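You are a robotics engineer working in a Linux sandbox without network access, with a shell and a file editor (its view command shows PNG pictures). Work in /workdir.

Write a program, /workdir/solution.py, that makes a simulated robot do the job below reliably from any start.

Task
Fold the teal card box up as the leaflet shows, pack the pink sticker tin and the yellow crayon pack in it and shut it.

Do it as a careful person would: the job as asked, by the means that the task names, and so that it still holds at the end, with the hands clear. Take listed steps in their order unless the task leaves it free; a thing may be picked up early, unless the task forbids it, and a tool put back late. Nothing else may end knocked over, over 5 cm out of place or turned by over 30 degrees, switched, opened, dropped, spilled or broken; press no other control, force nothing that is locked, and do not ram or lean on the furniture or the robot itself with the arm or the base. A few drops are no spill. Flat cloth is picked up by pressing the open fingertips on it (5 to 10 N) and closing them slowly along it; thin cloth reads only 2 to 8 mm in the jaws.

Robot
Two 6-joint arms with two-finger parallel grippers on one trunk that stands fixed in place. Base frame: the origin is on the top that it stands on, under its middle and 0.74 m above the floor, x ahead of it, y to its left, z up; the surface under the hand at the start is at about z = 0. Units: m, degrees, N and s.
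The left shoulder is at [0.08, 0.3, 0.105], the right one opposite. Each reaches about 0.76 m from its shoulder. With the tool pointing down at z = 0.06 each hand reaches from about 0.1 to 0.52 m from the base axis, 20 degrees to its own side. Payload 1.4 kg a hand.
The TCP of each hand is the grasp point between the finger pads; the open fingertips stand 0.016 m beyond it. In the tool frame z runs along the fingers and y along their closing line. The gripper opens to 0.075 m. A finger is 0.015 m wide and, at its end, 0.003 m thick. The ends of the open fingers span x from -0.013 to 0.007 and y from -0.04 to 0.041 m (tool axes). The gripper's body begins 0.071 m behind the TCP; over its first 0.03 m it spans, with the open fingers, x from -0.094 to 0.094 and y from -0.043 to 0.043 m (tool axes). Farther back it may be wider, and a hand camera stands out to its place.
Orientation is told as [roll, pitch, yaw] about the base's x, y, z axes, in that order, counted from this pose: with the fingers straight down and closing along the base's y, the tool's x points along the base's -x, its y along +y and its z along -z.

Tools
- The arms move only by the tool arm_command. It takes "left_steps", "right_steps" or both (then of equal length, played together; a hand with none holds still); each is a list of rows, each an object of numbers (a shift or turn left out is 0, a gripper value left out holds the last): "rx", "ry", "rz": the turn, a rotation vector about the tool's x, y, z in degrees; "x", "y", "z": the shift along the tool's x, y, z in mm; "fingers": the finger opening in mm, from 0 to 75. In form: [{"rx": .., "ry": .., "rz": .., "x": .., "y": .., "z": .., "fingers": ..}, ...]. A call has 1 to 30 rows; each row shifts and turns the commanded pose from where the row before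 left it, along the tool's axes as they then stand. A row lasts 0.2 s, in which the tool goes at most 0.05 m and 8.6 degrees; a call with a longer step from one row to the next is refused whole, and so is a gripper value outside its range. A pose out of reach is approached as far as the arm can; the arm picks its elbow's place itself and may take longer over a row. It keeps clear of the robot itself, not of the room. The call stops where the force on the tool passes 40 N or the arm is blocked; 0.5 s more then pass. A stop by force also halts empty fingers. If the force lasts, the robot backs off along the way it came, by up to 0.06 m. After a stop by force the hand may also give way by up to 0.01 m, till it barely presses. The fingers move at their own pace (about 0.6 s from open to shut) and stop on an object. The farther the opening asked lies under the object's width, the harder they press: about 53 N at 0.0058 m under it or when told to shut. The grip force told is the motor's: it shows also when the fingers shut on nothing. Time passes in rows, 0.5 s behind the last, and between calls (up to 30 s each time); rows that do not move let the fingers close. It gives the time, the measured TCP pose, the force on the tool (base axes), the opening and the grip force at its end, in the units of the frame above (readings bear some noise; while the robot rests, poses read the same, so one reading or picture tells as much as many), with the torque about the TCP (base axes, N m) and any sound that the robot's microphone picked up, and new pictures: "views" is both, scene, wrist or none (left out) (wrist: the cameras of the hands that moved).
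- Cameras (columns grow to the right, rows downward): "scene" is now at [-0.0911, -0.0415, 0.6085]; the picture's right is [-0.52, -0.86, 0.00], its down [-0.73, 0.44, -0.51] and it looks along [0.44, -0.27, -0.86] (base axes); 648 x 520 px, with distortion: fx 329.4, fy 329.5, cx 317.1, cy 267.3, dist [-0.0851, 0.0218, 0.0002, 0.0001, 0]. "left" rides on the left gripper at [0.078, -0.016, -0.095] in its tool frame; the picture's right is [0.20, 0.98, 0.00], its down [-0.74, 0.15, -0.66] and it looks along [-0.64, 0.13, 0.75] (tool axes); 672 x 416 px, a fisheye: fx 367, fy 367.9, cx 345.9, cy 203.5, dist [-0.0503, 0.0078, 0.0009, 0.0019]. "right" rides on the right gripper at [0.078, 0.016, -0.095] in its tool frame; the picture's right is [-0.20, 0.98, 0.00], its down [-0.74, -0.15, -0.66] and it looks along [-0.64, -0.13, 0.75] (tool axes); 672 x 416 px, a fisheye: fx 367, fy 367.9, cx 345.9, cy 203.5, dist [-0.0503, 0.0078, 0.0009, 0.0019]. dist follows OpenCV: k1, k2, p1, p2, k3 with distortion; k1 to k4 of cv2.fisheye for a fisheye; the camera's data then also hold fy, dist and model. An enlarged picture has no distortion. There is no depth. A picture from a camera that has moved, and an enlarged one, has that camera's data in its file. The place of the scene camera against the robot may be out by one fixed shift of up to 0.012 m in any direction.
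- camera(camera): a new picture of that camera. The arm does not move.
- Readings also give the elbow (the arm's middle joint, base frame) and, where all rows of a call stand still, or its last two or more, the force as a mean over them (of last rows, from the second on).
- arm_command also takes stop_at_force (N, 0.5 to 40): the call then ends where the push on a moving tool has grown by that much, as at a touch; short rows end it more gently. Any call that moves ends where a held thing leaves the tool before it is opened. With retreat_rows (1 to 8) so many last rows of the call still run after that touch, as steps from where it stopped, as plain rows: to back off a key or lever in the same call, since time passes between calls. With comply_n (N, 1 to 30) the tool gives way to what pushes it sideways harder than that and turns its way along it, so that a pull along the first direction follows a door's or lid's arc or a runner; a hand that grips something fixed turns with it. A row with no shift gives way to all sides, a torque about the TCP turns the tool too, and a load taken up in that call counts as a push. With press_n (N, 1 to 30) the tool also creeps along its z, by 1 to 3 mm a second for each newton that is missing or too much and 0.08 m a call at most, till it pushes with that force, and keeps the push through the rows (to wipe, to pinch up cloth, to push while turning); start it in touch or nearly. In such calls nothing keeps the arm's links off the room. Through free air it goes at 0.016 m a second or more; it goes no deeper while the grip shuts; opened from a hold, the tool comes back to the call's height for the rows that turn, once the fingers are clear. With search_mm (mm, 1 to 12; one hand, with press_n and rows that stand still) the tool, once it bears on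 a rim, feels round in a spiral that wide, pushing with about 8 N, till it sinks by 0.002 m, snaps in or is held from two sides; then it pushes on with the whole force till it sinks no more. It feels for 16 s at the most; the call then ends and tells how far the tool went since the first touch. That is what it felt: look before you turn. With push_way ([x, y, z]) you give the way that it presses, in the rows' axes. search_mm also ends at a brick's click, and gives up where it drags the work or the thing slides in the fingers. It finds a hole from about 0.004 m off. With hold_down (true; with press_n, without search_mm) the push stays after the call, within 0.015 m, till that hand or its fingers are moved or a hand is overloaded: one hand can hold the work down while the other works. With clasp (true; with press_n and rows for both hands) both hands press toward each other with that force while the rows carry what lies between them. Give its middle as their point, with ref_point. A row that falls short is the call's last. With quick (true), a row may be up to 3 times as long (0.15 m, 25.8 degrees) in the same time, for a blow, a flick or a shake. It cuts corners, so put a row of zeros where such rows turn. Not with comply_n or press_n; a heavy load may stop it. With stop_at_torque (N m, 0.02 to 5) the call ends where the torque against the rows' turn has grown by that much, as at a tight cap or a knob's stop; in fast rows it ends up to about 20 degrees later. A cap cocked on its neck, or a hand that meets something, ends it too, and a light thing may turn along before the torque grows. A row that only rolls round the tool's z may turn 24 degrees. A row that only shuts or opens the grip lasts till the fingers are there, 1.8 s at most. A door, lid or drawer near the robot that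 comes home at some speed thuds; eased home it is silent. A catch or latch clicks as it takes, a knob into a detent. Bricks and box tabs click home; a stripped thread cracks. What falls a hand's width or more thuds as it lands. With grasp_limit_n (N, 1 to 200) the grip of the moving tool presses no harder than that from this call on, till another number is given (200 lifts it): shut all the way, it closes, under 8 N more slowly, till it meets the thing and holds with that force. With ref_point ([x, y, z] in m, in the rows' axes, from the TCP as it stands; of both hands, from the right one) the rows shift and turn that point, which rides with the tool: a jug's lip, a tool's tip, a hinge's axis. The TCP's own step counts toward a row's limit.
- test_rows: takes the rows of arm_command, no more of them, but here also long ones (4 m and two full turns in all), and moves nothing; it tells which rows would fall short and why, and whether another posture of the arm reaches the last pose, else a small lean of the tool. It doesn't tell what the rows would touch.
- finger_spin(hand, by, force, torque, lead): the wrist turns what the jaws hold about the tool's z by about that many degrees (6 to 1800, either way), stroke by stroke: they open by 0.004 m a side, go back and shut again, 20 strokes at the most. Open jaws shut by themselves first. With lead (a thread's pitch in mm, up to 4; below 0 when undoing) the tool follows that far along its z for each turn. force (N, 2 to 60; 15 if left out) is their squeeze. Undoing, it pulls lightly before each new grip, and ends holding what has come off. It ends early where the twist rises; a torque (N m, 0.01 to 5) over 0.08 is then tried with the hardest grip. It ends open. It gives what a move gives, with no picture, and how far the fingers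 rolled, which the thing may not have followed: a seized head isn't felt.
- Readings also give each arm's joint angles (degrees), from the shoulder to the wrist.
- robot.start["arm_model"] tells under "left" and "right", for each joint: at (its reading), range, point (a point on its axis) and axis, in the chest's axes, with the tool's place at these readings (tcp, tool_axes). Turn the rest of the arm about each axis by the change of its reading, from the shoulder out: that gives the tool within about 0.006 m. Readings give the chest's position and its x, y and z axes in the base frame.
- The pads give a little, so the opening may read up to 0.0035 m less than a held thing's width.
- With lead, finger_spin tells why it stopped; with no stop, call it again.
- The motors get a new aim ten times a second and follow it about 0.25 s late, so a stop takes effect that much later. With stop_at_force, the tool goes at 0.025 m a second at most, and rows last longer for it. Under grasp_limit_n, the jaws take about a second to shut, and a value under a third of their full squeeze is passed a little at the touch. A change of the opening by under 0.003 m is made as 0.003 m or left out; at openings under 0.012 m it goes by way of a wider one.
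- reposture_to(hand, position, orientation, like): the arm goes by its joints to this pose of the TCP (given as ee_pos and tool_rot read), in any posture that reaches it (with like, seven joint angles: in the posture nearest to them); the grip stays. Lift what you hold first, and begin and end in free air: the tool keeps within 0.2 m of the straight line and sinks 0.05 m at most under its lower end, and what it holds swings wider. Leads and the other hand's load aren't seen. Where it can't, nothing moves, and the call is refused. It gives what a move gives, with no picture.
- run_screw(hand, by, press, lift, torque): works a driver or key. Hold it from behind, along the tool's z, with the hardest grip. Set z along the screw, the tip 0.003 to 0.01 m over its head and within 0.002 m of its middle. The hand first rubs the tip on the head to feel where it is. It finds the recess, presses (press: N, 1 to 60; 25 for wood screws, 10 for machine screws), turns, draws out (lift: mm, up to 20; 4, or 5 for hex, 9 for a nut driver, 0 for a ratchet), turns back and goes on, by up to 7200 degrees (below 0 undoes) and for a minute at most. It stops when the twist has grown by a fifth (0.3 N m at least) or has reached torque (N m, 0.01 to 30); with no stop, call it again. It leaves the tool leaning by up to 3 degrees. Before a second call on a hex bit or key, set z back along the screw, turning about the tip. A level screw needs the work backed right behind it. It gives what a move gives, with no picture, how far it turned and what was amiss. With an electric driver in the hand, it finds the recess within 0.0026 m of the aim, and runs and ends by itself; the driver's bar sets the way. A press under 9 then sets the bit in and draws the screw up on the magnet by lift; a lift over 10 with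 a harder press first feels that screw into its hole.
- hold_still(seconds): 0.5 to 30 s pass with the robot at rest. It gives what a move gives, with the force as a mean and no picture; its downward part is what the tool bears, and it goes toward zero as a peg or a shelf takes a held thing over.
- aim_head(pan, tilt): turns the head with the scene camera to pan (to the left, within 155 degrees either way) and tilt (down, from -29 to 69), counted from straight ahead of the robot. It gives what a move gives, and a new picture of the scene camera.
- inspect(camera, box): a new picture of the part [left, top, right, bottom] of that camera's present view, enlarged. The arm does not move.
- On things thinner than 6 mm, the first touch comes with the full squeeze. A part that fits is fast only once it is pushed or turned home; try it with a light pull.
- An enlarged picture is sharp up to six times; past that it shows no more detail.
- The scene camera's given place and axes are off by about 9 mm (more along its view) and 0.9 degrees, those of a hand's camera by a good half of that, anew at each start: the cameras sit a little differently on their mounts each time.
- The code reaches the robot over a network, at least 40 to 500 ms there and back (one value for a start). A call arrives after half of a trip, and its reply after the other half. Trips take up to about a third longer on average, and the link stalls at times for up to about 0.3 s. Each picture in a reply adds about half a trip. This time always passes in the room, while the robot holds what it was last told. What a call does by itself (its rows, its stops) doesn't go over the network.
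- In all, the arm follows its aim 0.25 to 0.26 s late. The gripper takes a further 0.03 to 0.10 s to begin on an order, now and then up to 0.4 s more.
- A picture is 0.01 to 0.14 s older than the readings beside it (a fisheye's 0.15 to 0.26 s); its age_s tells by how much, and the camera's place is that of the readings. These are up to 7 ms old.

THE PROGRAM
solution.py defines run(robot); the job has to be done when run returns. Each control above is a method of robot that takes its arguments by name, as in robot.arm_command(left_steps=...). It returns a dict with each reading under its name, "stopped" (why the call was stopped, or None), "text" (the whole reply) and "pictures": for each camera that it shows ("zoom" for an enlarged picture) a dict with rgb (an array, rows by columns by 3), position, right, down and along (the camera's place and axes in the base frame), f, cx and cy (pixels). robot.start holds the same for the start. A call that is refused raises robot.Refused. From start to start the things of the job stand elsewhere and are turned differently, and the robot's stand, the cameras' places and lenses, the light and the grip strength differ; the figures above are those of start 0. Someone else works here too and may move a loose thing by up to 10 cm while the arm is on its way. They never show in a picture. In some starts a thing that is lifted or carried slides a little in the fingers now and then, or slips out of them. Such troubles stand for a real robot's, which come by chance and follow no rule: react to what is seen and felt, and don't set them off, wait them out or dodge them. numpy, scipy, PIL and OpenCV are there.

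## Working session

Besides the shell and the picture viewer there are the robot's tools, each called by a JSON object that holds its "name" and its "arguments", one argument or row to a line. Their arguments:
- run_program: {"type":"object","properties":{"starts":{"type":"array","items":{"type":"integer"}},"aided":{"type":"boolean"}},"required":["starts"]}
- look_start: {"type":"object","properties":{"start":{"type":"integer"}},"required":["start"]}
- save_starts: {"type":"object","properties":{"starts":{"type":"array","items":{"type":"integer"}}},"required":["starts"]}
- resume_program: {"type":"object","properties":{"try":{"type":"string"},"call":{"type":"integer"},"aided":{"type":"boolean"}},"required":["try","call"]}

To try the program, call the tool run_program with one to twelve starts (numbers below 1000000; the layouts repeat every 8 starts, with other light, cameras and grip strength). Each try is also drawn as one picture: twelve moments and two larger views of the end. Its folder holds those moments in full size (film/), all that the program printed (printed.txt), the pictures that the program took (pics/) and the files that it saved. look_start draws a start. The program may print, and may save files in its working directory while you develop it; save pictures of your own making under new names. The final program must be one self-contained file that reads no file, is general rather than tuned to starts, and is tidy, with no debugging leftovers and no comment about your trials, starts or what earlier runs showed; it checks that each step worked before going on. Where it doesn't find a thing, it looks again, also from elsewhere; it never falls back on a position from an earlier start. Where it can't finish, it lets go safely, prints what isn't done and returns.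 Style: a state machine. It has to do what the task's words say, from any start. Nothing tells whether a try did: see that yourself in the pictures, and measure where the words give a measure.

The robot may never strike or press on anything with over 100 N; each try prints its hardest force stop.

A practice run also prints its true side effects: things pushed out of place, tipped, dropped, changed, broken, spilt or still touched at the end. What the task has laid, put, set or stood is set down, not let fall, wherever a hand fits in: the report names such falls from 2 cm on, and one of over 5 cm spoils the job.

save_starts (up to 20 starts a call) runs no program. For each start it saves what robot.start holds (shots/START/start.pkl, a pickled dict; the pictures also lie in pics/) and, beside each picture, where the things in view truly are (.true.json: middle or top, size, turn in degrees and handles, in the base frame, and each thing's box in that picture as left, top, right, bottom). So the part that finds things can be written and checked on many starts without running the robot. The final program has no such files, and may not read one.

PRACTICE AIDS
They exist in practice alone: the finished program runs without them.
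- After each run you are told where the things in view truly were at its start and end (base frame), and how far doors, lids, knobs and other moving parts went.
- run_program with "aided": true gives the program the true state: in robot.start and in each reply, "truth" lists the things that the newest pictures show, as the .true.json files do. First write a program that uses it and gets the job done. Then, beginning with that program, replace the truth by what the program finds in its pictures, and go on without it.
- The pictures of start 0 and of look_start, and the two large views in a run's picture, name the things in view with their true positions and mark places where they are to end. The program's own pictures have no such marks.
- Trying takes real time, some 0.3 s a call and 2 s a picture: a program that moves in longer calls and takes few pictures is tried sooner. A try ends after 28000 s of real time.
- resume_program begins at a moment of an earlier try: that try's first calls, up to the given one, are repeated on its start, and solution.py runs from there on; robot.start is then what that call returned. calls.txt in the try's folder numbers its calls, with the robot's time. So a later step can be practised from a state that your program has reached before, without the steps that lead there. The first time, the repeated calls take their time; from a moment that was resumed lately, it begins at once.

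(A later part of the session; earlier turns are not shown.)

```bash
cd /workdir; wc -l src/*.py dev/truth.py; cat src/f_job.py
```

```text
   386 src/a_geom.py
   160 src/b_rig.py
   553 src/c_sight.py
   228 src/d_plan.py
   606 src/e_strokes.py
   529 src/f_job.py
   105 dev/truth.py
  2567 total


# ---------------------------------------------------------------- the job

SURE, LIKELY = 0.85, 0.7
MOST_TRIES, MOST_HITCHES = 10, 40
BOX_ROOM = 18.0
GRIP_PLACES = dict(zip(LID_PARTS, ((-5, -18, -30), (5, 18, 30), (-30, 0, 30))))
POSTS = np.array([[0, 0, 42], *([x, y, 48] for x, y, _ in FOOT.values())])


class Bench:
    """The two arms at work on the box, with what is known of it and of the things around it."""

    def __init__(self, rig):
        self.rig, self.eyes = rig, Eyes(rig)
        self.box, self.leaflet, self.table, self.items, self.packed = None, None, None, {}, {}
        self.working, self.hoped, self.wary, self.loose = None, None, [], CREASES
        self.moves, self.tries = 0, collections.Counter()

    @property
    def around(self):
        blocks = [(self.leaflet @ SHEET @ shift(0, 40, 150), np.array([213.0, 43, 152])),
                  (self.leaflet @ shift(0, 50, 125), np.array([213.0, 50, 125])),
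                  (self.table @ shift(TABLE[0] + 100), np.array([100.0, 2000, 2000])),
                  (self.table @ shift(0, TABLE[1] + 100), np.array([2000.0, 100, 2000]))]
        return Room(blocks + [(place @ shift(z=ITEMS[name][2] / 2), ITEMS[name] / 2) for name, place in self.items.items()],
                    self.rig.offsets, barred=self.rig.barred)

    def room(self):
        return self.around.including(self.box.blocks())

    def survey(self):
        """Find the blank, the leaflet and the table, which stands in a corner of the room, before an arm moves."""
        views = [self.eyes.scene(pan) for pan in (None, 70, -40, 0)]
        for view in views:
            fit = find_blank(view)
            if fit.share > 0.75 and fit.count > 120:
                error = inverse(view.pose) @ fit.pose
                break
        else:
            raise Hitch("the blank is not in view")
        for view in views:
            view.pose = view.pose @ error
        self.box, self.leaflet = fit.box, next((place for view in views if (place := find_leaflet(view, fit.box)) is not None), None)
        if self.leaflet is None:
            raise Hitch("the leaflet is not in view")
        self.table = find_table(views, self.box, self.leaflet)
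        for name, view in itertools.product(ITEMS, views):
            if (seen := find_item(view, name)) and seen[1] < 2 * CLEARLY:
                self.items[name] = seen[0]

    def parking(self, arm, sights, coming=()):
        """A folded posture near the arm's present one that leaves the head its view of the sights, and the other arm its room."""
        options, eye, room = parkings(arm.hand), self.eyes.whole.pose[:3, 3], self.room()
        aside = np.linalg.norm(cross(balls(arm.hand, options, WIDE)[:, :, None] - eye, unit(sights - eye)), axis=-1)
        hidden = (aside < BALL_RADII[:, None] + 8).any(1).mean(1)
        covers = room.covers(arm.hand, options, WIDE)
        clear = [room.including(self.wary).clearance(arm.hand, options, WIDE), 4 * arms_apart(covers, arm.other().cover(room)),
                 *(arms_apart(covers, cover) for cover in coming)]
        return options[(150 * hidden + 0.1 * np.abs(options - arm.joints())[:, :3].max(1) + 0.3 * np.maximum(20 - PARKINGS[:, 0], 0)
                        - 2 * np.minimum(np.min(clear, 0), 35)).argmin()]

    def make_way(self, arm, poses):
        """Turn the other arm away if it is near where this one is going."""
        other, room = arm.other(), self.room()
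        covers = room.covers(arm.hand, joints_for(arm.hand, poses), WIDE)
        if arms_apart(covers, other.cover(room)).min() < 20:
            other.travel(self.parking(other, 1000 * UP[None], covers), room)

    def park(self, *arms, sights=None):
        """Take the arms out of the head's view of the box, above all of its raised parts."""
        if sights is None:
            wanted = np.isin(RIM_PANEL, [NAMES.index(name) for name in raised(self.box)])
            points = on_panels(panel_frames(self.box), RIM_PANEL, np.c_[RIM_POINT, 0 * RIM_PANEL])
            sights = np.vstack([points[::12], points[wanted][::4]])
        self.eyes.forget()
        for arm in arms or sorted(self.rig.arms.values(), key=lambda arm: arm is self.working):
            arm.travel(self.parking(arm, sights), self.room(), wary=self.wary)

    def lookouts(self, arm, spots, count, room_needed):
        """Joint angles, unlike each other, from which the hand's camera looks at one of these spots."""
        poses = np.array([shift(*spot) @ spin("z", turn) @ spin("x", lean) @ spin("y", tilt) @ shift(-100, 0, 125) @ DOWN
                          for spot in spots for turn in range(0, 360, 20) for lean in (-18, 0, 18) for tilt in (-10, 12, 30)])
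        joints, room = joints_for(arm.hand, poses), self.room().including([], arm.other().cover(self.around))
        joints = joints[(room.joint_room(arm.hand, joints) > 5) & (np.abs(joints[:, 0]) < 112)]
        clear = room.clearance(arm.hand, joints, WIDE) if len(joints) else np.zeros(0)
        joints, chosen = joints[clear > room_needed], []
        while len(chosen) < min(count, len(joints)):
            away = [np.linalg.norm((joints - taken) * [1, 1, 1, 1, 1, 0.4], axis=-1) for taken in chosen]
            chosen.append(joints[np.min(away, 0).argmax() if away else np.linalg.norm(joints - np.median(joints, 0), axis=-1).argmin()])
        return chosen

    def calibrate(self):
        """Show the flat blank to all three cameras, and so find their mounts' errors and those of the arms' readings."""
        self.park()
        self.eyes.scene(0)
        rough, view = self.box.place, self.eyes.close_up(self.corners())
        fit, shots = max((Fit(view, seed, 30, (1.0, 12)) for seed in places_near(view, self.box)), key=Fit.merit), []
        if fit.share < 0.75:
            raise Hitch("the blank is not where it was seen")
        self.box, head_pose, put_right = fit.box, fit.pose, HOME
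        for hand, arm in self.rig.arms.items():
            views = []
            for joints in self.lookouts(arm, carry(self.box.place, [(0, v, 0) for v in (-60, 50, 160)]), 5, 40):
                arm.travel(joints, self.room(), WIDE)
                views.append(self.eyes.wrist(arm))
                fit = max((Fit(views[-1], self.box.changed(shift(dx, dy) @ put_right @ self.box.place), camera=(2.5, 20), reaches=FAR)
                           for dx in (-25, 0, 25) for dy in (-25, 0, 25)), key=Fit.merit)
                if fit.share < 0.85: P("shot", hand, joints, fit.count, round(fit.share, 2))
                if fit.count > 60 and fit.share > 0.75:
                    shots.append((hand, arm.joints() - arm.offsets, self.box.place @ inverse(fit.box.place) @ fit.pose))
                    put_right = self.eyes.solve(shots)
            if sum(shot[0] == hand for shot in shots) < 3:
                raise Hitch(f"the {hand} hand's camera does not see the blank")
            self.eyes.set_mount(hand, views)
            self.park(arm)
        put_right = self.eyes.solve(shots)
        self.eyes.head_error = self.eyes.head_error @ inverse(view.pose) @ put_right @ head_pose
        self.box = self.box.changed(put_right @ self.box.place)
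        self.leaflet, self.table = (self.box.place @ inverse(rough) @ place for place in (self.leaflet, self.table))
        leaflet = find_leaflet(self.eyes.scene(), self.box)
        self.eyes.leaflet = self.leaflet = self.leaflet if leaflet is None else leaflet
        if Rim(self.eyes.close_up(self.corners()), self.box).share(within=4)[1] < LIKELY:
            raise Hitch("the blank has been moved meanwhile")

    def views_of(self, spot, count):
        """Pictures by the hands' cameras, the nearer hand's first, of a spot that the head can't see well."""
        for arm in sorted(self.rig.arms.values(), key=lambda arm: np.linalg.norm(spot - FOOT[arm.hand])):
            for joints in self.lookouts(arm, [spot], count, 20):
                arm.travel(joints, self.room(), WIDE)
                yield self.eyes.wrist(arm)
            self.park(arm)

    def locate(self, name):
        """Find where a thing lies now: with the head, then from close by wherever it was glimpsed or last seen, then all over."""
        def spots():
            yield from (place[:3, 3] for place in glimpses[:1] + known)
            yield from carry(self.table, [(u, v, 0) for u in (-190, 30) for v in range(-500, 501, 250)])

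        def shown_by(view):
            seen = find_item(view, name)
            P("   locate", name, seen and (unplanar(seen[0]), round(seen[1], 1)), TRUTH[name]["centre"], TRUTH[name]["yaw"])
            if seen:
                glimpses.insert(0, seen[0])
            return seen and seen[1] < CLEARLY

        glimpses, known = [], [self.items[name]] if name in self.items else []
        found = shown_by(self.eyes.scene())
        for spot in () if found else spots():
            if np.hypot(*spot[:2]) < 700 and (found := any(map(shown_by, self.views_of(spot, 2)))):
                break
        self.park()
        if not found:
            raise Hitch(f"the {name} is not in view")
        self.items[name] = glimpses[0]
        return glimpses[0]

    def locate_items(self):
        for name in ITEMS:
            if name not in self.packed:
                self.locate(name)

    def corners(self, box=None):
        return np.vstack(list((box or self.box).corners().values()))

    def register(self, arm, needed=True):
        """Check the box by the hand's camera, which shows more than the head's."""
        seen = self.eyes.register(arm, self.box, self.loose, needed)
        if any(abs(seen.folds[name] - self.box.folds[name]) > 12 for name in CREASES):
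            self.box, self.hoped = seen, None
            raise Hitch("a panel stands otherwise than it seemed")

    def sighting(self, guesses, moved):
        """The best fit to the head's view that one of these guesses leads to."""
        self.box = guesses[0]
        with contextlib.suppress(NoWay):
            self.park()
        view = self.eyes.close_up(np.vstack([self.corners(guess) for guess in guesses]))
        place = max((Fit(view, guess, 15) for guess in guesses), key=Fit.merit).box.place
        LOOKS.append((self.rig.calls, guesses, moved, self.loose, place))
        return max((follow(view, guess.changed(place), moved, self.loose, 15) for guess in guesses[:1 + bool(moved)]), key=Fit.merit)

    def look(self):
        """Find the box's place and folds anew, whether the last stroke has worked or not; search if it is not as guessed."""
        def wider_views():
            yield self.eyes.scene()
            if fit.share < LIKELY:
                yield from self.views_of(guesses[0].place[:3, 3], 2)

        guesses = [self.box] if self.hoped is None else [self.hoped, self.box]
        moved = [name for name in CREASES if guesses[0].folds[name] != self.box.folds[name]]
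        shapes = [{name: guess.folds[name] for name in moved} for guess in guesses] + LID_SWING * (self.loose != CREASES)
        try:
            fit = self.sighting(guesses, moved)
            for view in wider_views() if fit.share < SURE else ():
                P("   unsure", fit.count, round(fit.share, 2))
                fit = max(fit, self.sighting([seek_box(view, guesses[0] if fit.share < LIKELY else fit.box, shapes)], moved), key=Fit.merit)
                if fit.share >= SURE:
                    break
        finally:
            self.box = guesses[-1]
        compare(fit.box, "look %d %.2f" % (fit.count, fit.share))
        if fit.share < LIKELY:
            raise Hitch("the box is not made out")
        self.box, self.hoped, self.wary = fit.box, None, []

    def perform(self, stroke, hoped):
        """Do a stroke where the box lies, then look at the result; hoped: the box as it should be then."""
        score, hand, way, holds = stroke.best(self.box.place, self.around, WORKABLE)
        settings = stroke.settings[way or 0]
        P("--", type(stroke).__name__, getattr(stroke, "name", ""), round(score, 1), hand, settings if "array" not in repr(settings) else "", *[carry(inverse(self.box.place) @ hold, [0, 0, TIP])[:2] for hold in holds or ()], "call", self.rig.calls)
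        if hand is None:
            raise Hitch("no hand can reach")
        arm = self.rig.arms[hand]
        self.make_way(arm, stroke.key_poses(self.box.place)[way])
        self.working, self.hoped = arm, hoped
        swing = LID_SWING if hoped.folds["lid"] != self.box.folds["lid"] else [{}]
        self.wary = [block for folds in swing for block in self.box.changed(hoped.place, folds).blocks()]
        stroke.do(self, arm, settings, holds)
        if holds:
            stroke.holds[-1].leave(arm.other())
        self.look()

    def let_go(self):
        """Set down what is carried, ease the hands off, open them and draw them back, the helping one last."""
        arms = sorted((arm for arm in self.rig.arms.values() if arm.engaged or arm.loaded), key=lambda arm: arm is not self.working)
        for arm in arms:
            for _ in range(4):
                if arm.loaded and arm.gap() > 30 and arm.pose()[2, 3] > 20:
                    with contextlib.suppress(Hitch):
                        arm.stay(20, press_n=3)
            with contextlib.suppress(Hitch):
                arm.move([arm.pose()])
            with contextlib.suppress(Hitch):
                arm.stay(3, None if arm.gap() < 1 else min(arm.gap() + 25, WIDE), grasp_limit_n=200)
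            arm.loaded = False
        for arm in arms:
            with contextlib.suppress(Hitch):
                arm.back_off(np.clip(125 - arm.pose()[2, 3], 45, 80))
        for arm in arms * 2:
            if arm.pose()[2, 3] < 110:
                with contextlib.suppress(Hitch):
                    arm.rise(125 - arm.pose()[2, 3])

    def room_for_box(self, places):
        """At each of these places, the card's least distances from each thing around it, the robot's posts and the table's edges."""
        def distances(points):
            posts = np.linalg.norm(points[:, None, :2] - POSTS[:, :2], axis=-1) - POSTS[:, 2] + 100 * (points[:, 2:] < 10)
            return np.r_[around.distances(points).min(0), posts.min(0), self.on_table(points).min() + 40]

        card = np.vstack([np.linspace(a, b, int(np.linalg.norm(b - a) / 30) + 2)[1:]
                          for corners in self.box.changed(HOME).corners().values() for a, b in zip(corners, np.roll(corners, 1, 0))])
        card, around = card[np.unique(np.round(card / 15), axis=0, return_index=True)[1]], self.around
        return np.array([distances(carry(place, card)) for place in places])

    def is_free(self, places):
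        """Whether the box has its room on the way through these places, or at least what it has at the way's ends."""
        room = self.room_for_box(places)
        return (room >= np.minimum(BOX_ROOM, room[[0, -1]].min(0) - 1)).all()

    def on_table(self, points):
        """How far within the table's edges the points lie."""
        return (TABLE - np.abs(carry(inverse(self.table), points)[..., :2])).min(-1)

    def better_place(self, strokes):
        """A stroke that moves the box to where the hands can do these strokes better, or None."""
        def score(place, least):
            result = np.inf
            for stroke in strokes:
                result = min(result, stroke.best(place, self.around, least)[0])
                if result <= least:
                    break
            return result

        start = self.box.place
        best, move = score(start, WORKABLE), None
        if best >= GOOD_ENOUGH - 5 * self.moves:
            return None
        walls = [wall for wall in SIDES if 65 < self.box.folds[wall] < 110]
        x, y, yaw = unplanar(start)
        grid = np.array(list(itertools.product(range(150, 431, 20), range(-360, 361, 30), yaw + np.arange(-90, 91, 10) if walls else [yaw])))
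        grid += CHANCE.uniform(-1, 1, 3) * [10, 15, 5 * bool(walls)]
        goals = [(2 + effort(u - x, v - y, turn - yaw) + 0.02 * max(math.hypot(u - 260, v) - 120, 0), planar(u, v, turn))
                 for u, v, turn in grid if abs(v - y) < 320]
        goals = [(cost + 0.5 * max(BOX_ROOM - room, 0), goal)
                 for (cost, goal), room in zip(goals, self.room_for_box([goal for _, goal in goals]).min(1)) if room > 3]
        for cost, goal in sorted(goals, key=lambda goal: goal[0]):
            if best + cost > 17:
                break
            value = min(score(goal, best + cost), 17.0)
            if value > best + cost and self.is_free(glide(start, goal, 12)):
                stroke = Carry(self.box, goal, walls) if walls else Drag(self.box, goal)
                if stroke.best(start, self.around, 0.0)[1]:
                    best, move = value - cost, stroke
        P("MOVE", move and unplanar(move.goal), round(best, 1))
        return move or (self.better_place(strokes[-1:]) if len(strokes) > 1 else None)

    def better_spot(self, name, aside, zone):
        """A stroke that slides a thing to where a hand can take it, that far aside from the middle and out of the zone; or None."""
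        def drawback(way):
            poses = np.array([shift(*way + height * UP) @ lying @ grip for height in (20, 70) for _, grip in grips_across()[:6]])
            clear = max(rooms[hand].clearance(hand, joints_for(hand, poses), WIDE, True).reshape(2, -1).min(0).max() for hand in HANDS)
            return (0.05 * max(aside - abs(lying[1, 3] + way[1]), 0) + min(2 * max(22 - clear, 0), 30) + 0.005 * np.linalg.norm(way)
                    + 3 * max(32 - zone.distance(outline + way).min(), 0))

        lying, room = self.items[name], self.room()
        room = Room([block for block in room.blocks if np.abs(block[0] - lying)[:2, 3].max() > 1], self.rig.offsets)
        obstacles, rooms = room.including(self.box.blocks(flat_too=True)), {hand: room.including([], idle_cover(room, hand)) for hand in HANDS}
        outline = carry(lying, ITEMS[name] * [(u, v, 0) for u in np.linspace(-0.5, 0.5, 5) for v in (-0.5, 0, 0.5)])
        need, now = np.minimum(obstacles.distances(outline).min(0) - 2, 12), drawback(np.zeros(3))
        ways = [np.array([dx, dy, 0.0]) for dx in range(-240, 301, 30) for dy in range(-300, 301, 30)] if now > 2 else []
        ways = [way for way in ways if self.on_table(outline + way).min() > 25 and obstacles.distance(outline + way).min() > 30
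                and (obstacles.distances(outline + np.linspace(0 * way, way, 16)[:, None]).min((0, 1)) >= need).all()]
        for cost, index in sorted((drawback(way), index) for index, way in enumerate(ways))[:60]:
            stroke = Slide(self.box, name, lying, ways[index])
            if cost < now - 1.5 and stroke.best(self.box.place, self.around, 0.0)[1]:
                P("SLIDE", name, unplanar(lying), ways[index], round(now, 1), round(cost, 1))
                return stroke
        return None

    def rearrange(self, name, aside=0, zone=Room([], None)):
        """Slide a thing to a better spot if it needs one, or lies in the zone; tells whether it did."""
        stroke = self.better_spot(name, aside, zone) if self.tries[Slide, name] < MOST_TRIES else None
        if stroke:
            stroke.vary(self.tries[Slide, name] // 2)
            self.tries[Slide, name] += 1
            self.perform(stroke, self.box)
        return bool(stroke)

    def clear_way(self, stroke):
        """Slide a thing out of the box's way to a place where the stroke can be done; tells whether it did."""
        items, self.items = self.items, {}
        move = self.better_place([stroke])
        self.items = items
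        if move is None:
            return False
        self.locate_items()
        zone = Room([block for place in glide(self.box.place, move.goal, 5) for block in self.box.changed(place).blocks(flat_too=True)], None)
        return any(self.rearrange(name, zone=zone) for name in sorted(items, key=lambda name: zone.distance(items[name][:3, 3])))

    def work(self, stroke, folds, then=()):
        """Do the stroke, which is to leave these folds; but move the box instead if it, or those after it, need that."""
        key = type(stroke), stroke.name
        stroke.vary(self.tries[key])
        move = self.better_place([*then, stroke]) if self.moves < 4 else None
        if not move and not stroke.best(self.box.place, self.around, -2.0)[1] and self.clear_way(stroke):
            return
        self.moves = self.moves + 1 if move else 0
        if move:
            move.vary(self.moves - 1)
            self.perform(move, self.box.changed(move.goal))
        elif self.tries[key] < MOST_TRIES:
            self.tries[key] += 1
            self.perform(stroke, self.box.changed(folds=folds))
            self.rig.barred.clear()
        else:
            raise Stuck(f"the {stroke.name} has withstood {MOST_TRIES} tries")


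def effort(dx, dy, turn):
    return math.hypot(dx, dy) * 0.02 + abs(turn) * 0.04


class Job(Bench):
    """The state machine: each state does one stroke, looks at the result, and names the next state."""

    def __init__(self, rig):
        super().__init__(rig)
        self.steps = [self.get_ready, self.make_room, self.fold_sides, self.turn_ears, self.raise_front_wall, self.roll_inner_wall,
                      self.crease_lid_parts, self.raise_back_wall, self.pack, self.shut]

    def run(self, state):
        step, hitches = state, 0
        while state:
            step = state if state in self.steps else step
            try:
                state = state(step) if state == self.recover else state()
            except Exception as trouble:
                print(f"{state.__name__}: {trouble}")
                P("HITCH", state.__name__, trouble if isinstance(trouble, (Hitch, Stuck)) else traceback.format_exc())
                state, hitches = self.recover, hitches + 1
                if isinstance(trouble, Stuck) or hitches > MOST_HITCHES:
                    return self.give_up(step)
        print("The box is folded, packed and shut.")

    def recover(self, step):
        self.let_go()
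        if step != self.get_ready:
            self.look()
        return step

    def give_up(self, step):
        self.let_go()
        print("Not done:", ", ".join(state.__name__.replace("_", " ") for state in self.steps[self.steps.index(step):]))

    def get_ready(self):
        self.survey()
        self.calibrate()
        return self.make_room

    def make_room(self):
        self.locate_items()
        return self.make_room if any(self.rearrange(name, 360) for name in reversed(ITEMS)) else self.fold_sides

    def first_short(self, names, angle, stroke, slack):
        """The first of these creases that is short of the angle; one that the stroke has worked twice has some slack."""
        return next((name for name in names if self.box.folds[name] < angle - slack * (self.tries[stroke, name] > 1)), None)

    def leaning(self, names, angle, stroke):
        """The first of these walls that leans too far out for the stroke; it is stood up about once for each try of that."""
        return next((name for name in names if self.box.folds[name] < angle and self.tries[Straighten, name] < 2 + self.tries[stroke]), None)

    def edge_is_up(self, name):
        """Whether a pad can hook under the panel's edge; a low edge will do when lifting it again has not helped."""
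        return self.box.edge_height(name) > (8 if self.tries[LiftEdge, name] > 2 + self.tries[FoldOver, name] else 12.5)

    def lay_over(self, name, places, shape, force, spots, folds, touched=()):
        """Lift a flat panel's edge, or fold over a panel whose edge is up."""
        if self.edge_is_up(name):
            self.work(FoldOver(self.box, name, places, shape, force, spots, touched), folds)
        else:
            lifted = {name: max(self.box.folds[name] + 5, 15)}
            self.work(LiftEdge(self.box, name, places), lifted,
                      [FoldOver(self.box.changed(folds=lifted), name, places, shape, force, spots, touched)])

    def fold_sides(self):
        name = self.first_short(SIDES, 81, FoldOver, 3)
        if name is None:
            return self.turn_ears
        way = 1 if name == SIDES[0] else -1
        spots = [(-way * u, v, cost) for u in (0, 50) for v, cost in ((-170, 10), (-110, 6), (-60, 0), (60, 0), (110, 6), (170, 10))]
        ears = family(name)[1:]
        self.lay_over(name, (-30, -15, 0, 15, 30), {name: [168]}, 24, spots, {name: 86} | dict.fromkeys(ears, -35), ears)
        return self.fold_sides

    def turn_ears(self):
        name = self.first_short(EARS[:2], 83, TurnEar, 8) or self.first_short(EARS[2:], 76, TurnEar, 4)
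        if name is None:
            return self.raise_front_wall
        lifted = self.edge_is_up("inner wall")
        if name in EARS[2:] and not lifted:
            self.work(LiftEdge(self.box, "inner wall", (-40, -20, 0, 20, 40)), {"inner wall": 15})
            return self.turn_ears
        spots = [(u, v, cost) for u in (-50, 0, 50)
                 for v, cost in ((-170, 3), (-110, 1), (-40, 0), (40, 0), (110, 1), (170, 3), (240, 4))[int(lifted):]]
        pinch, rest = (20, 84) if name in EARS[2:] else (4, 89)
        self.work(TurnEar(self.box, name, pinch, spots), {name: rest})
        return self.turn_ears

    def raise_front_wall(self):
        if self.box.folds["front wall"] > 30:
            return self.roll_inner_wall
        spots = [(u, v, cost) for u in (-45, -20, 0, 20, 45) for v, cost in ((20, 0), (40, 0), (55, 1))]
        self.lay_over("inner wall", (-20, 0, 20), dict(zip(FRONT, ([35, 88], [10, 9], [22, 21]))), 0, spots, dict(zip(FRONT, (43, 1, 12))))
        return self.raise_front_wall

    def roll_inner_wall(self):
        if self.box.folds["front wall"] > 84 and sum(self.box.folds[name] for name in FRONT) > 255:
            locked = FRONT + SIDES + EARS[2:]
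            self.box, self.loose = self.box.changed(folds=dict.fromkeys(locked, 90)), [name for name in CREASES if name not in locked]
            return self.crease_lid_parts
        if name := self.leaning(SIDES, 86, (RollInnerWall, "inner wall")):
            self.work(Straighten(self.box, name, (-30, 0, 30), 94), {name: 89})
        else:
            self.work(RollInnerWall(self.box), dict.fromkeys(FRONT + SIDES + EARS[2:], 90))
        return self.roll_inner_wall

    def crease_lid_parts(self):
        name = self.first_short(LID_PARTS[:2], 84, FoldOver, 3) or self.first_short(LID_PARTS[2:], 45, FoldOver, 5)
        if name is None:
            return self.raise_back_wall
        way = {"right lid wing": 1, "left lid wing": -1, "lid flap": 0}[name]
        if way:
            spots = [(-way * u, v, cost) for u in (0, 35, 60) for v, cost in ((180, 1), (220, 0), (260, 0))]
        else:
            spots = [(u, v, abs(u) * 0.02 + cost) for u in (-45, 0, 45) for v, cost in ((175, 1), (190, 0), (205, 1))]
        far, force = (168, 10) if way else (114, 0)
        self.lay_over(name, GRIP_PLACES[name], {name: [far]}, force, spots, {name: sprung(far)})
        return self.crease_lid_parts

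    def raise_back_wall(self):
        if self.box.folds["back wall"] > 30:
            return self.pack
        if sum(self.box.folds[name] for name in HINGES) < 30:
            self.work(LiftLid(self.box), {"back wall": 19, "lid": 22})
        else:
            self.work(PushLid(self.box), {"back wall": 35, "lid": 19})
        return self.raise_back_wall

    def pack(self):
        name = next((name for name in ITEMS if name not in self.packed), None)
        if name is None:
            return self.shut
        inside = inverse(self.box.place) @ self.locate(name)
        corners = carry(inside, ITEMS[name] * [(u, v, 0) for u in (-0.5, 0.5) for v in (-0.5, 0.5)])
        if (np.abs(corners[:, :2]) < [92, 82]).all():
            self.packed[name] = inside
            del self.items[name]
        elif not self.rearrange(name):
            self.work(Pack(self.box, name, self.items[name], self.free_places(name)), {})
        return self.pack

    def free_places(self, name):
        """Places on the box's floor for a thing, with their costs: beside the other one, failing that on top of it."""
        places = [(0, shift(x, 3, CARD) @ spin("z", 90)) for x in (-37, 37)] + [(3, shift(0, y, CARD)) for y in (-31, 37)]
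        for other, place in self.packed.items():
            taken = Room([(place, ITEMS[other] * [0.5, 0.5, 1])], None)
            rim = (ITEMS[name] + [6, 18, 0]) * [(u, v, 0) for u in np.linspace(-0.5, 0.5, 9) for v in np.linspace(-0.5, 0.5, 5)]
            places = ([(cost, goal) for cost, goal in places if taken.distance(carry(goal, rim)).min() > 0]
                      or [(0, shift(z=CARD + ITEMS[other][2]) @ place)])
        return places

    def shut(self):
        wall, lid = (self.box.folds[name] for name in HINGES)
        if wall > 84 and wall + lid > 177:
            return None
        if wall > 80 and lid > 71:
            self.work(PressLid(self.box, min(3 * self.tries[PressLid, "lid"], 9)), {"back wall": 89, "lid": 91, "lid flap": 88})
        elif name := self.leaning(LID_PARTS[:2], 84, (TuckFlap, "lid")):
            self.work(Straighten(self.box, name, GRIP_PLACES[name], 104), {name: 89})
        else:
            self.work(TuckFlap(self.box, min(3 * self.tries[TuckFlap, "lid"], 6)), {"back wall": 88, "lid": 90, "lid flap": 88})
        return self.shut


def run(robot):
    job = Job(Rig(robot))
    job.run(job.get_ready)
```

```bash
cd /workdir; sed -n 1,330p src/e_strokes.py
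```

```text
# ---------------------------------------------------------------- the strokes

def sprung(angle):
    """Where a crease comes to rest after it was bent this far."""
    return 0.58 * (angle - 15.5)


def grip_wall(job, arm, pose, gap):
    arm.travel(pose @ shift(z=-45), job.room(), gap)
    job.register(arm)
    arm.move([pose @ shift(z=-40), pose])
    arm.stay(3, 0, grasp_limit_n=20)
    show(arm, "gripped")
    if arm.gap() > 8:
        raise Hitch("the wall is not between the pads")


class LiftEdge(Stroke):
    """Pinch a flat panel between its edge and a fingertip behind its crease, and roll it up a little."""
    DIP, PUSH = -3.0, 22

    def __init__(self, box, name, places):
        self.name, self.behind = name, 4.0 if name == "inner wall" else 66 - EDGE[name]
        self.crease = box.changed(HOME).crease(name)
        super().__init__(box, [(abs(x - np.mean(places)) * 0.04 + abs(tilt) * 0.4 + (45 - roll) * 0.4,
                                [self.pose(x, tilt, flip, lean) for lean in (self.DIP, roll)], (x, tilt, flip, roll))
                               for x in places for tilt in (0, -10, 10) for flip in FLIPS for roll in (45, 33)], WIDE, family(name))

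    def pose(self, x, tilt, flip, lean):
        return fingertip(self.crease @ shift(x, -self.behind, CARD / 2) @ spin("x", lean) @ spin("y", tilt), flip, WIDE / 2)

    def level(self, arm, axis):
        """Lean the pressed hand until its load has just passed to the finger on the card, the other still by the table."""
        def lean(angle):
            pivot = shift(*carry(arm.aim(), [0, 0, TIP]))
            arm.play([pivot @ twist(np.r_[axis * angle, 0, 0, 0]) @ inverse(pivot) @ arm.aim()] * 3, press_n=self.PUSH)

        def on_card():
            return arm.torque() @ axis < -0.25

        for step, wanted in (-1.5, False), (1.0, True):
            for _ in range(9):
                if on_card() == wanted:
                    break
                lean(step)

    def do(self, job, arm, settings, holds):
        x, tilt, flip, roll = settings
        landing, pivot = job.box.place @ self.pose(x, tilt, flip, self.DIP), job.box.place @ self.crease
        arm.travel(shift(z=35) @ landing, job.room(), WIDE)
        job.register(arm)
        arm.move([shift(z=20) @ landing, shift(z=5) @ landing])
        arm.stay(7, press_n=self.PUSH)
        self.level(arm, pivot[:3, 0])
        arm.stay(4, 0, press_n=self.PUSH, grasp_limit_n=14)
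        show(arm, "pinch", job.box.place @ self.crease)
        pivot[:3, 3] = carry(arm.aim(), [0, -flip * arm.gap() / 2, TIP])
        angles = np.arange(4, roll - self.DIP + 1, 4)
        arm.play([pivot @ shift(0, -min((angle / 12) ** 2, 11), np.interp(angle, [0, 14, 36], [0, 2, 0])) @ spin("x", angle)
                  @ inverse(pivot) @ arm.aim() for angle in angles], list(arm.gap() - np.where(angles > 25, 8.5, 5)))
        show(arm, "roll", job.box.place @ self.crease)
        arm.stay(2, WIDE, grasp_limit_n=200)
        arm.rise(35)


class FoldOver(Stroke):
    """Hook a pad under a panel's raised edge and lay the panel over, farther than it is to stay, since it springs back.

    shape: for the panel and those that rise with it, the creases' angles at a few stations of the stroke.
    """

    def __init__(self, box, name, places, shape, force, spots, touched=()):
        self.name, self.home, self.depth, self.force = name, box.changed(HOME), EDGE[name], force
        self.root = self.home.changed(folds=dict.fromkeys(shape, 0)).frames()[name]
        stations = np.array([[box.folds[panel], *angles] for panel, angles in shape.items()])
        self.angles = np.linspace(stations[:, 0].sum(), stations[:, -1].sum(), 21)
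        folds = [{panel: np.interp(angle, stations.sum(0), row) for panel, row in zip(shape, stations)} for angle in self.angles]
        self.frames = [inverse(self.root) @ self.home.changed(folds=fold).frames()[name] for fold in folds]
        self.under = min(13.0, carry(self.frames[0], [0, self.depth, 0])[2])
        ways = [(abs(x - np.mean(places)) * 0.03 + abs(tilt) * 0.2 + (30 + lean) * 0.45,
                 [self.pose(x, lean, tilt, flip, i) for i in range(0, 21, 5)], (x, lean, tilt, flip))
                for x in places for lean in (-30, -22, -15) for tilt in (-25, -12, 0, 12, 25) for flip in FLIPS]
        super().__init__(box, ways, 36.0, (*shape, *touched), [Press(spots)], folds[15])

    def pad(self, x, lean, i, bite=0.0):
        """Where the outer fingertip is aimed at the stroke's i-th step.

        The edge sticks to the pad, so the hand has to take it over the top of its arc: it aims a little high, and in by bite.
        """
        angle = self.angles[i]
        aim = bite * np.array([0, -np.interp(angle, [90, 130], [1, 0]), np.interp(angle + -lean, [40, 70, 100, 120], [0, 0.4, 0.4, 0])])
        if angle < 90 + lean:
            return carry(self.frames[i], [x, self.depth, -CARD / 2]) + carry(spin("x", lean), aim - self.under * UP)
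        return carry(self.frames[i], [x, self.depth - 13, -CARD / 2]) + carry(spin("x", lean), aim)

    def pose(self, x, lean, tilt, flip, i, bite=0.0):
        lean = np.interp(self.angles[i], [85, 155], [lean, min(lean / 2, -8)])
        return fingertip(self.root @ shift(*self.pad(x, lean, i, bite)) @ spin("x", lean) @ spin("y", tilt), flip, -18.0)

    def do(self, job, arm, settings, holds):
        place, root = job.box.place, job.box.place @ self.root
        start, down = place @ self.pose(*settings, 0, -4), -(root @ spin("x", settings[1]))[:3, 2]
        arm.travel(shift(z=20) @ shift(*-15 * down) @ start, job.room(), self.gap)
        self.holds[0].take(job, arm.other(), holds[0])
        job.register(arm)
        arm.move([shift(*-back * down) @ start for back in (20, 7)])
        arm.stay(6, press_n=3, push=down)
        show(arm, "landed", root)
        sunk = np.clip((arm.pose() - start)[:3, 3] @ down, -9, 9) - np.clip(-arm.force() @ down / 2.2 - 1, 0, 2.5)
        P("   error", round((arm.pose() - start)[:3, 3] @ down, 1), round(sunk, 1))
        place = shift(*sunk * down) @ place
        arm.move([place @ self.pose(*settings, 0, bite) for bite in (-4, 0, 4, 8, 8)])
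        show(arm, "hooked", root)
        arm.move([place @ self.pose(*settings, i, 8) for i in range(1, 21)])
        show(arm, "over", root)
        if self.force:
            arm.stay(10, press_n=self.force)
            show(arm, "press", root)
        arm.move([place @ self.pose(*settings, i) for i in range(20, 0, -1) if self.angles[i] > 50])
        arm.rise(35)


class Straighten(Stroke):
    """Take a wall that leans out between the pads, and stand it upright."""

    def __init__(self, box, name, places, angle):
        self.name = name
        grips = zip(grips_on(box, [name], places), grips_on(box.changed(folds={name: angle}), [name], places))
        super().__init__(box, [(cost, [start @ shift(z=-40), start, end], (start, end)) for (cost, start), (_, end) in grips], 36.0, (name,))

    def do(self, job, arm, settings, holds):
        start, end = job.box.place @ np.array(settings)
        grip_wall(job, arm, start, self.gap)
        arm.move([end], turn=4)
        show(arm, "upright")
        arm.stay(2, self.gap, grasp_limit_n=200)
        arm.back_off(45)


class RollInnerWall(Stroke):
    """Lead the inner wall over the ears with one finger while the other backs the front wall, and squeeze it home.

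    The front wall is kept short of upright: past that it would lever the ears in under the inner wall. The squeeze takes
    the tabs a little past their slots, so the fingers ease and close by turns under the other hand's push.
    """
    name = "inner wall"
    # The three creases' angles, the inner fingertip's distance from the last of them, and the hand's lean.
    FREE = ((58, 2, 14, 32, 20), (76, 3, 15, 41, 20), (91, 8, 18, 46, 20), (92, 18, 25, 46, 20), (93, 30, 33, 46, 20),
            (93, 40, 44, 47, 20), (92, 45, 53, 48, 18))
    BACKED = ((90, 50, 62, 49, 14), (90, 54, 70, 49, 9), (90, 58, 80, 48, 4), (90, 64, 88, 46, 0))

    def __init__(self, box):
        self.home = box.changed(HOME)
        ways = [(abs(x) * 0.05 + abs(tilt) * 0.2, [self.path(x, tilt, flip)[i][0] for i in (0, 2, 5, 8, 11)], (x, tilt, flip))
                for x in (-45, -20, 0, 20, 45) for tilt in (-24, -12, 0, 12, 24) for flip in FLIPS]
        super().__init__(box, ways, 50.0, (*FRONT, "left front ear", "right front ear"), [Clamp(box), Seat()],
                         dict(zip(FRONT, (90, 40, 40))))

    def path(self, x, tilt, flip):
        """The hand's poses and openings."""
        stations = [(carry(self.home.frames()["inner wall"], [0, 34, -42]), 20, 40)]
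        for station in self.FREE + self.BACKED:
            *angles, reach, lean = station
            if station in self.FREE:
                angles[1:] = np.maximum(angles[1:], [self.home.folds[name] for name in FRONT[1:]])
            tip = carry(self.home.changed(folds=dict(zip(FRONT, angles))).frames()["inner wall"], [0, reach, -CARD / 2])
            tip[1] -= np.interp(sum(angles), [120, 190], [3, 0])
            wall, closing = self.home.changed(folds={"front wall": angles[0]}).frames()["front wall"], spin("x", lean)[:3, 1]
            gap = (carry(inverse(wall), tip)[2] + CARD / 2) / (closing @ wall[:3, 2]) if station in self.BACKED else WIDE
            stations.append((tip, lean, gap))
        return [(fingertip(shift(x, *tip[1:]) @ spin("x", lean) @ spin("y", tilt), flip, -gap / 2), gap) for tip, lean, gap in stations]

    def do(self, job, arm, settings, holds):
        path, clicks = [(job.box.place @ pose, gap) for pose, gap in self.path(*settings)], job.rig.clicks
        arm.travel(shift(z=35) @ path[0][0], job.room(), path[0][1])
        self.holds[0].take(job, arm.other(), holds[0])
        job.register(arm)
        arm.move([shift(z=30) @ path[0][0], path[0][0]])
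        poses, gaps = [], []
        for (a, gap_a), (b, gap_b) in zip(path, path[1:]):
            steps = between(a, b, 6, 4)
            poses += steps
            gaps += list(np.linspace(gap_a, gap_b, len(steps) + 1)[1:])
        arm.play(poses, gaps)
        show(arm, "down")
        arm.play([shift(*job.box.place[:3, 1] * (5 - path[-1][1] / 2)) @ arm.aim()] * 6, 0, grasp_limit_n=40)
        show(arm, "squeezed")
        clamp, seat, other = *self.holds, arm.other()
        clamp.leave(other)
        seat.take(job, other, holds[1])
        seat.push(other, 20)
        if arm.gap() > 12:
            raise Hitch("the inner wall has not gone down")
        for gap, load in (13.5, 8), (0, 8), (15, 5), (0, 4), (18, 12), (0, 12):
            if job.rig.clicks == clicks:
                seat.push(other, load)
                arm.stay(3, gap, grasp_limit_n=8)
                show(arm, "gap")
                seat.push(other, 30)
        arm.stay(2, 30, grasp_limit_n=200)
        if job.rig.clicks < clicks + 2:
            seat.push(other, 30)
        if job.rig.clicks > clicks:
            job.box = job.hoped
        arm.back_off(60)


class TurnEar(Stroke):
    """Sweep an ear round with one finger while the other passes outside its side wall, and pinch the two together.

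    An ear that has not come in yet is first turned between the pads, since a push would only tip its wall over.
    """
    RADIUS, ROUND, TURN = 37.0, 150.0, 100.0

    def __init__(self, box, name, pinch, spots):
        self.name, self.pinch, self.home, turned = name, pinch, box.changed(HOME), box.folds[name] > 40
        self.crease = box.changed(HOME, {PANELS[name][0]: 87}).crease(name)
        self.up, self.first = np.sign(self.crease[2, 0]), (box.folds[name] if turned else sprung(self.TURN)) - 28
        sweeps = {way: [self.station(*way, self.first)[0] @ shift(z=-30)] + [self.station(*way, angle)[0] for angle in np.linspace(self.first, self.ROUND, 4)]
                  for way in itertools.product((-24, -12, 0, 12, 24), FLIPS)}
        turns = {None: []} if turned else {way: [self.held(*way, angle) for angle in (box.folds[name], 30, 65, self.TURN)]
                                           for way in itertools.product((-12, 0, 12, 24), FLIPS)}
        ways = [(abs(sweep[0]) * 0.15 + (abs(turn[0] - 6) * 0.12 if turn else 0), turns[turn] + sweeps[sweep], (turn, sweep))
                for turn in turns for sweep in sweeps]
        super().__init__(box, ways, 30.0, (name, PANELS[name][0]), [Press(spots, 14)], {name: 90})

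    def held(self, tilt, flip, angle):
        """The hand's pose with the ear between its pads. One that is bent back stands askew between the open fingers."""
        wall = PANELS[self.name][0]
        side = np.interp(angle - self.home.folds[self.name], [0, 40], [self.home.folds[wall], 86])
        frame = self.home.changed(folds={self.name: angle, wall: side}).frames()[self.name]
        return fingertip(frame @ shift(6 * self.up, 42, 0) @ spin("x", max(-angle, 0)) @ spin("y", 90 * self.up) @ spin("z", 90) @ spin("y", tilt), flip)

    def station(self, tilt, flip, angle, gap=None):
        """The hand's pose and opening with the ear at that angle."""
        along, inward = carry(spin("x", angle), [0, self.RADIUS, 0])[1:]
        inner = inward - np.interp(angle, [0, 90, 150], [9.5, 4, -1.5])
        inner, outer = (inner, min(inner, np.interp(angle, [120, 150], [-20, -8]))) if gap is None else (gap - CARD / 2, -CARD / 2)
        middle = shift(7 * self.up, along + 8 * math.sin(math.radians(angle)), (inner + outer) / 2)
        return fingertip(self.crease @ middle @ spin("y", 90 * self.up) @ spin("z", 90) @ spin("y", tilt), flip), inner - outer

    def do(self, job, arm, settings, holds):
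        turn, sweep = settings
        stations = [self.station(*sweep, angle) for angle in np.arange(self.ROUND, self.first - 8, -8)[::-1]]
        stations += [self.station(*sweep, angle, gap) for angle, gap in ((156, 22), (162, self.pinch), (162, self.pinch))]
        poses, gaps = [job.box.place @ pose for pose, _ in stations], [gap for _, gap in stations]
        if turn:
            self.turn_in(job, arm, turn, holds[0])
        arm.travel(poses[0] @ shift(z=-40), job.room(), gaps[0])
        if not turn:
            self.holds[0].take(job, arm.other(), holds[0])
        arm.move([poses[0]])
        arm.play(poses, gaps, grasp_limit_n=30)
        arm.stay(2)
        show(arm, "round")
        arm.play(poses[-3:-16:-1], gaps[-3:-16:-1], grasp_limit_n=200)
        show(arm, "back")
        arm.back_off(40)

    def turn_in(self, job, arm, way, hold):
        def held(*angles):
            return [job.box.place @ self.held(*way, angle) for angle in angles]

        start, first = held(self.home.folds[self.name])[0], max(self.home.folds[self.name], 0)
        arm.travel(start @ shift(z=-40), job.room(), 40)
        self.holds[0].take(job, arm.other(), hold)
        job.register(arm)
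        arm.move([start @ shift(z=-35), start, start, *held(first)])
        arm.stay(3, 0, grasp_limit_n=200)
        if arm.gap() > 8:
            raise Hitch("the ear is not between the pads")
        arm.play(held(*np.arange(first, self.TURN, 7), self.TURN, self.TURN))
        show(arm, "turned")
        arm.play(held(*np.linspace(self.TURN, sprung(self.TURN), 8)))
        arm.stay(2, 24)
        show(arm, "loosed")
        arm.back_off(40)
        job.box = job.box.changed(folds={self.name: sprung(self.TURN)})


def lid_stages(box, far, bend):
    """The box as its lid turns that far in all; bend: the lid's own crease at the time when the back wall stands."""
    wall, lid = (box.folds[name] for name in HINGES)
    totals = np.linspace(wall + lid, far, 21)
    walls = np.interp(totals, [wall + lid, 90 + max(bend, lid + 3)], [wall, 90])
    return [box.changed(HOME, dict(zip(HINGES, (wall, total - wall)))) for total, wall in zip(totals, walls)]


def only(box, names):
    return box.blocks(set(PANELS) - set(names))


class LiftLid(Stroke):
    """Lead the lid up by a wing, which pivots between the pads, until a hand has room behind it."""
    FAR, THEN = 72.0, ((62, 12), (52, 22), (42, 33), (32, 43), (22, 53), (22, 42), (22, 32), (21, 24))

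    def __init__(self, box):
        self.stages = lid_stages(box, self.FAR, 6) + [box.changed(HOME, dict(zip(HINGES, bent))) for bent in self.THEN]
        ways = [(abs(way[1] - 85) * 0.03 + (40 - way[2]) * 0.08 + way[3] * 0.2, [self.pose(*way, i) for i in (*range(0, 26, 5), 28)], way)
                for way in itertools.product((1, -1), (70, 85, 105), (0, 10, 20, 30, 40), (0, 8, 16), FLIPS)]
        spots = [(u, v, cost) for u in (-55, 0, 55) for v, cost in ((-35, 2), (0, 0), (30, 0))]
        super().__init__(box, ways, 10.0, family("back wall"), [Press(spots)], self.stages[20].folds,
                         [only(stage, (*HINGES, "lid flap")) for stage in self.stages[::5]])

    def pose(self, side, along, lean, out, flip, i):
        """The hand comes to lean toward the front as the lid rises. It may lean out from the lid, but leaves the wing upright."""
        pivot = carry(self.stages[i].frames()["lid"], [side * 88.5, along, 36])
        lean, out = np.interp(i, [0, 20, 25, 28], [0, lean, lean, lean - 21]), np.interp(i, [0, 20, 25, 28], [0, out, out, -5])
        return fingertip(shift(*pivot) @ spin("x", lean) @ spin("y", side * out) @ shift(z=-10) @ spin("z", 90), flip)

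    def do(self, job, arm, settings, holds):
        path = [job.box.place @ self.pose(*settings, i) for i in range(len(self.stages))]
        arm.travel(path[0] @ shift(z=-45), job.room(), 36)
        self.holds[0].take(job, arm.other(), holds[0])
        job.register(arm)
        arm.move([path[0] @ shift(z=-40), path[0]])
        arm.stay(6, 0, grasp_limit_n=12)
        show(arm, "gripped")
        if arm.gap() > 8:
            raise Hitch("the wing is not between the pads")
        arm.move(path[1:21])
        show(arm, "up")
        arm.move(path[21:26])
        show(arm, "bent")
        arm.move(path[26:])
        show(arm, "back")
        arm.stay(2, 30, grasp_limit_n=200)
        arm.back_off(45)
```

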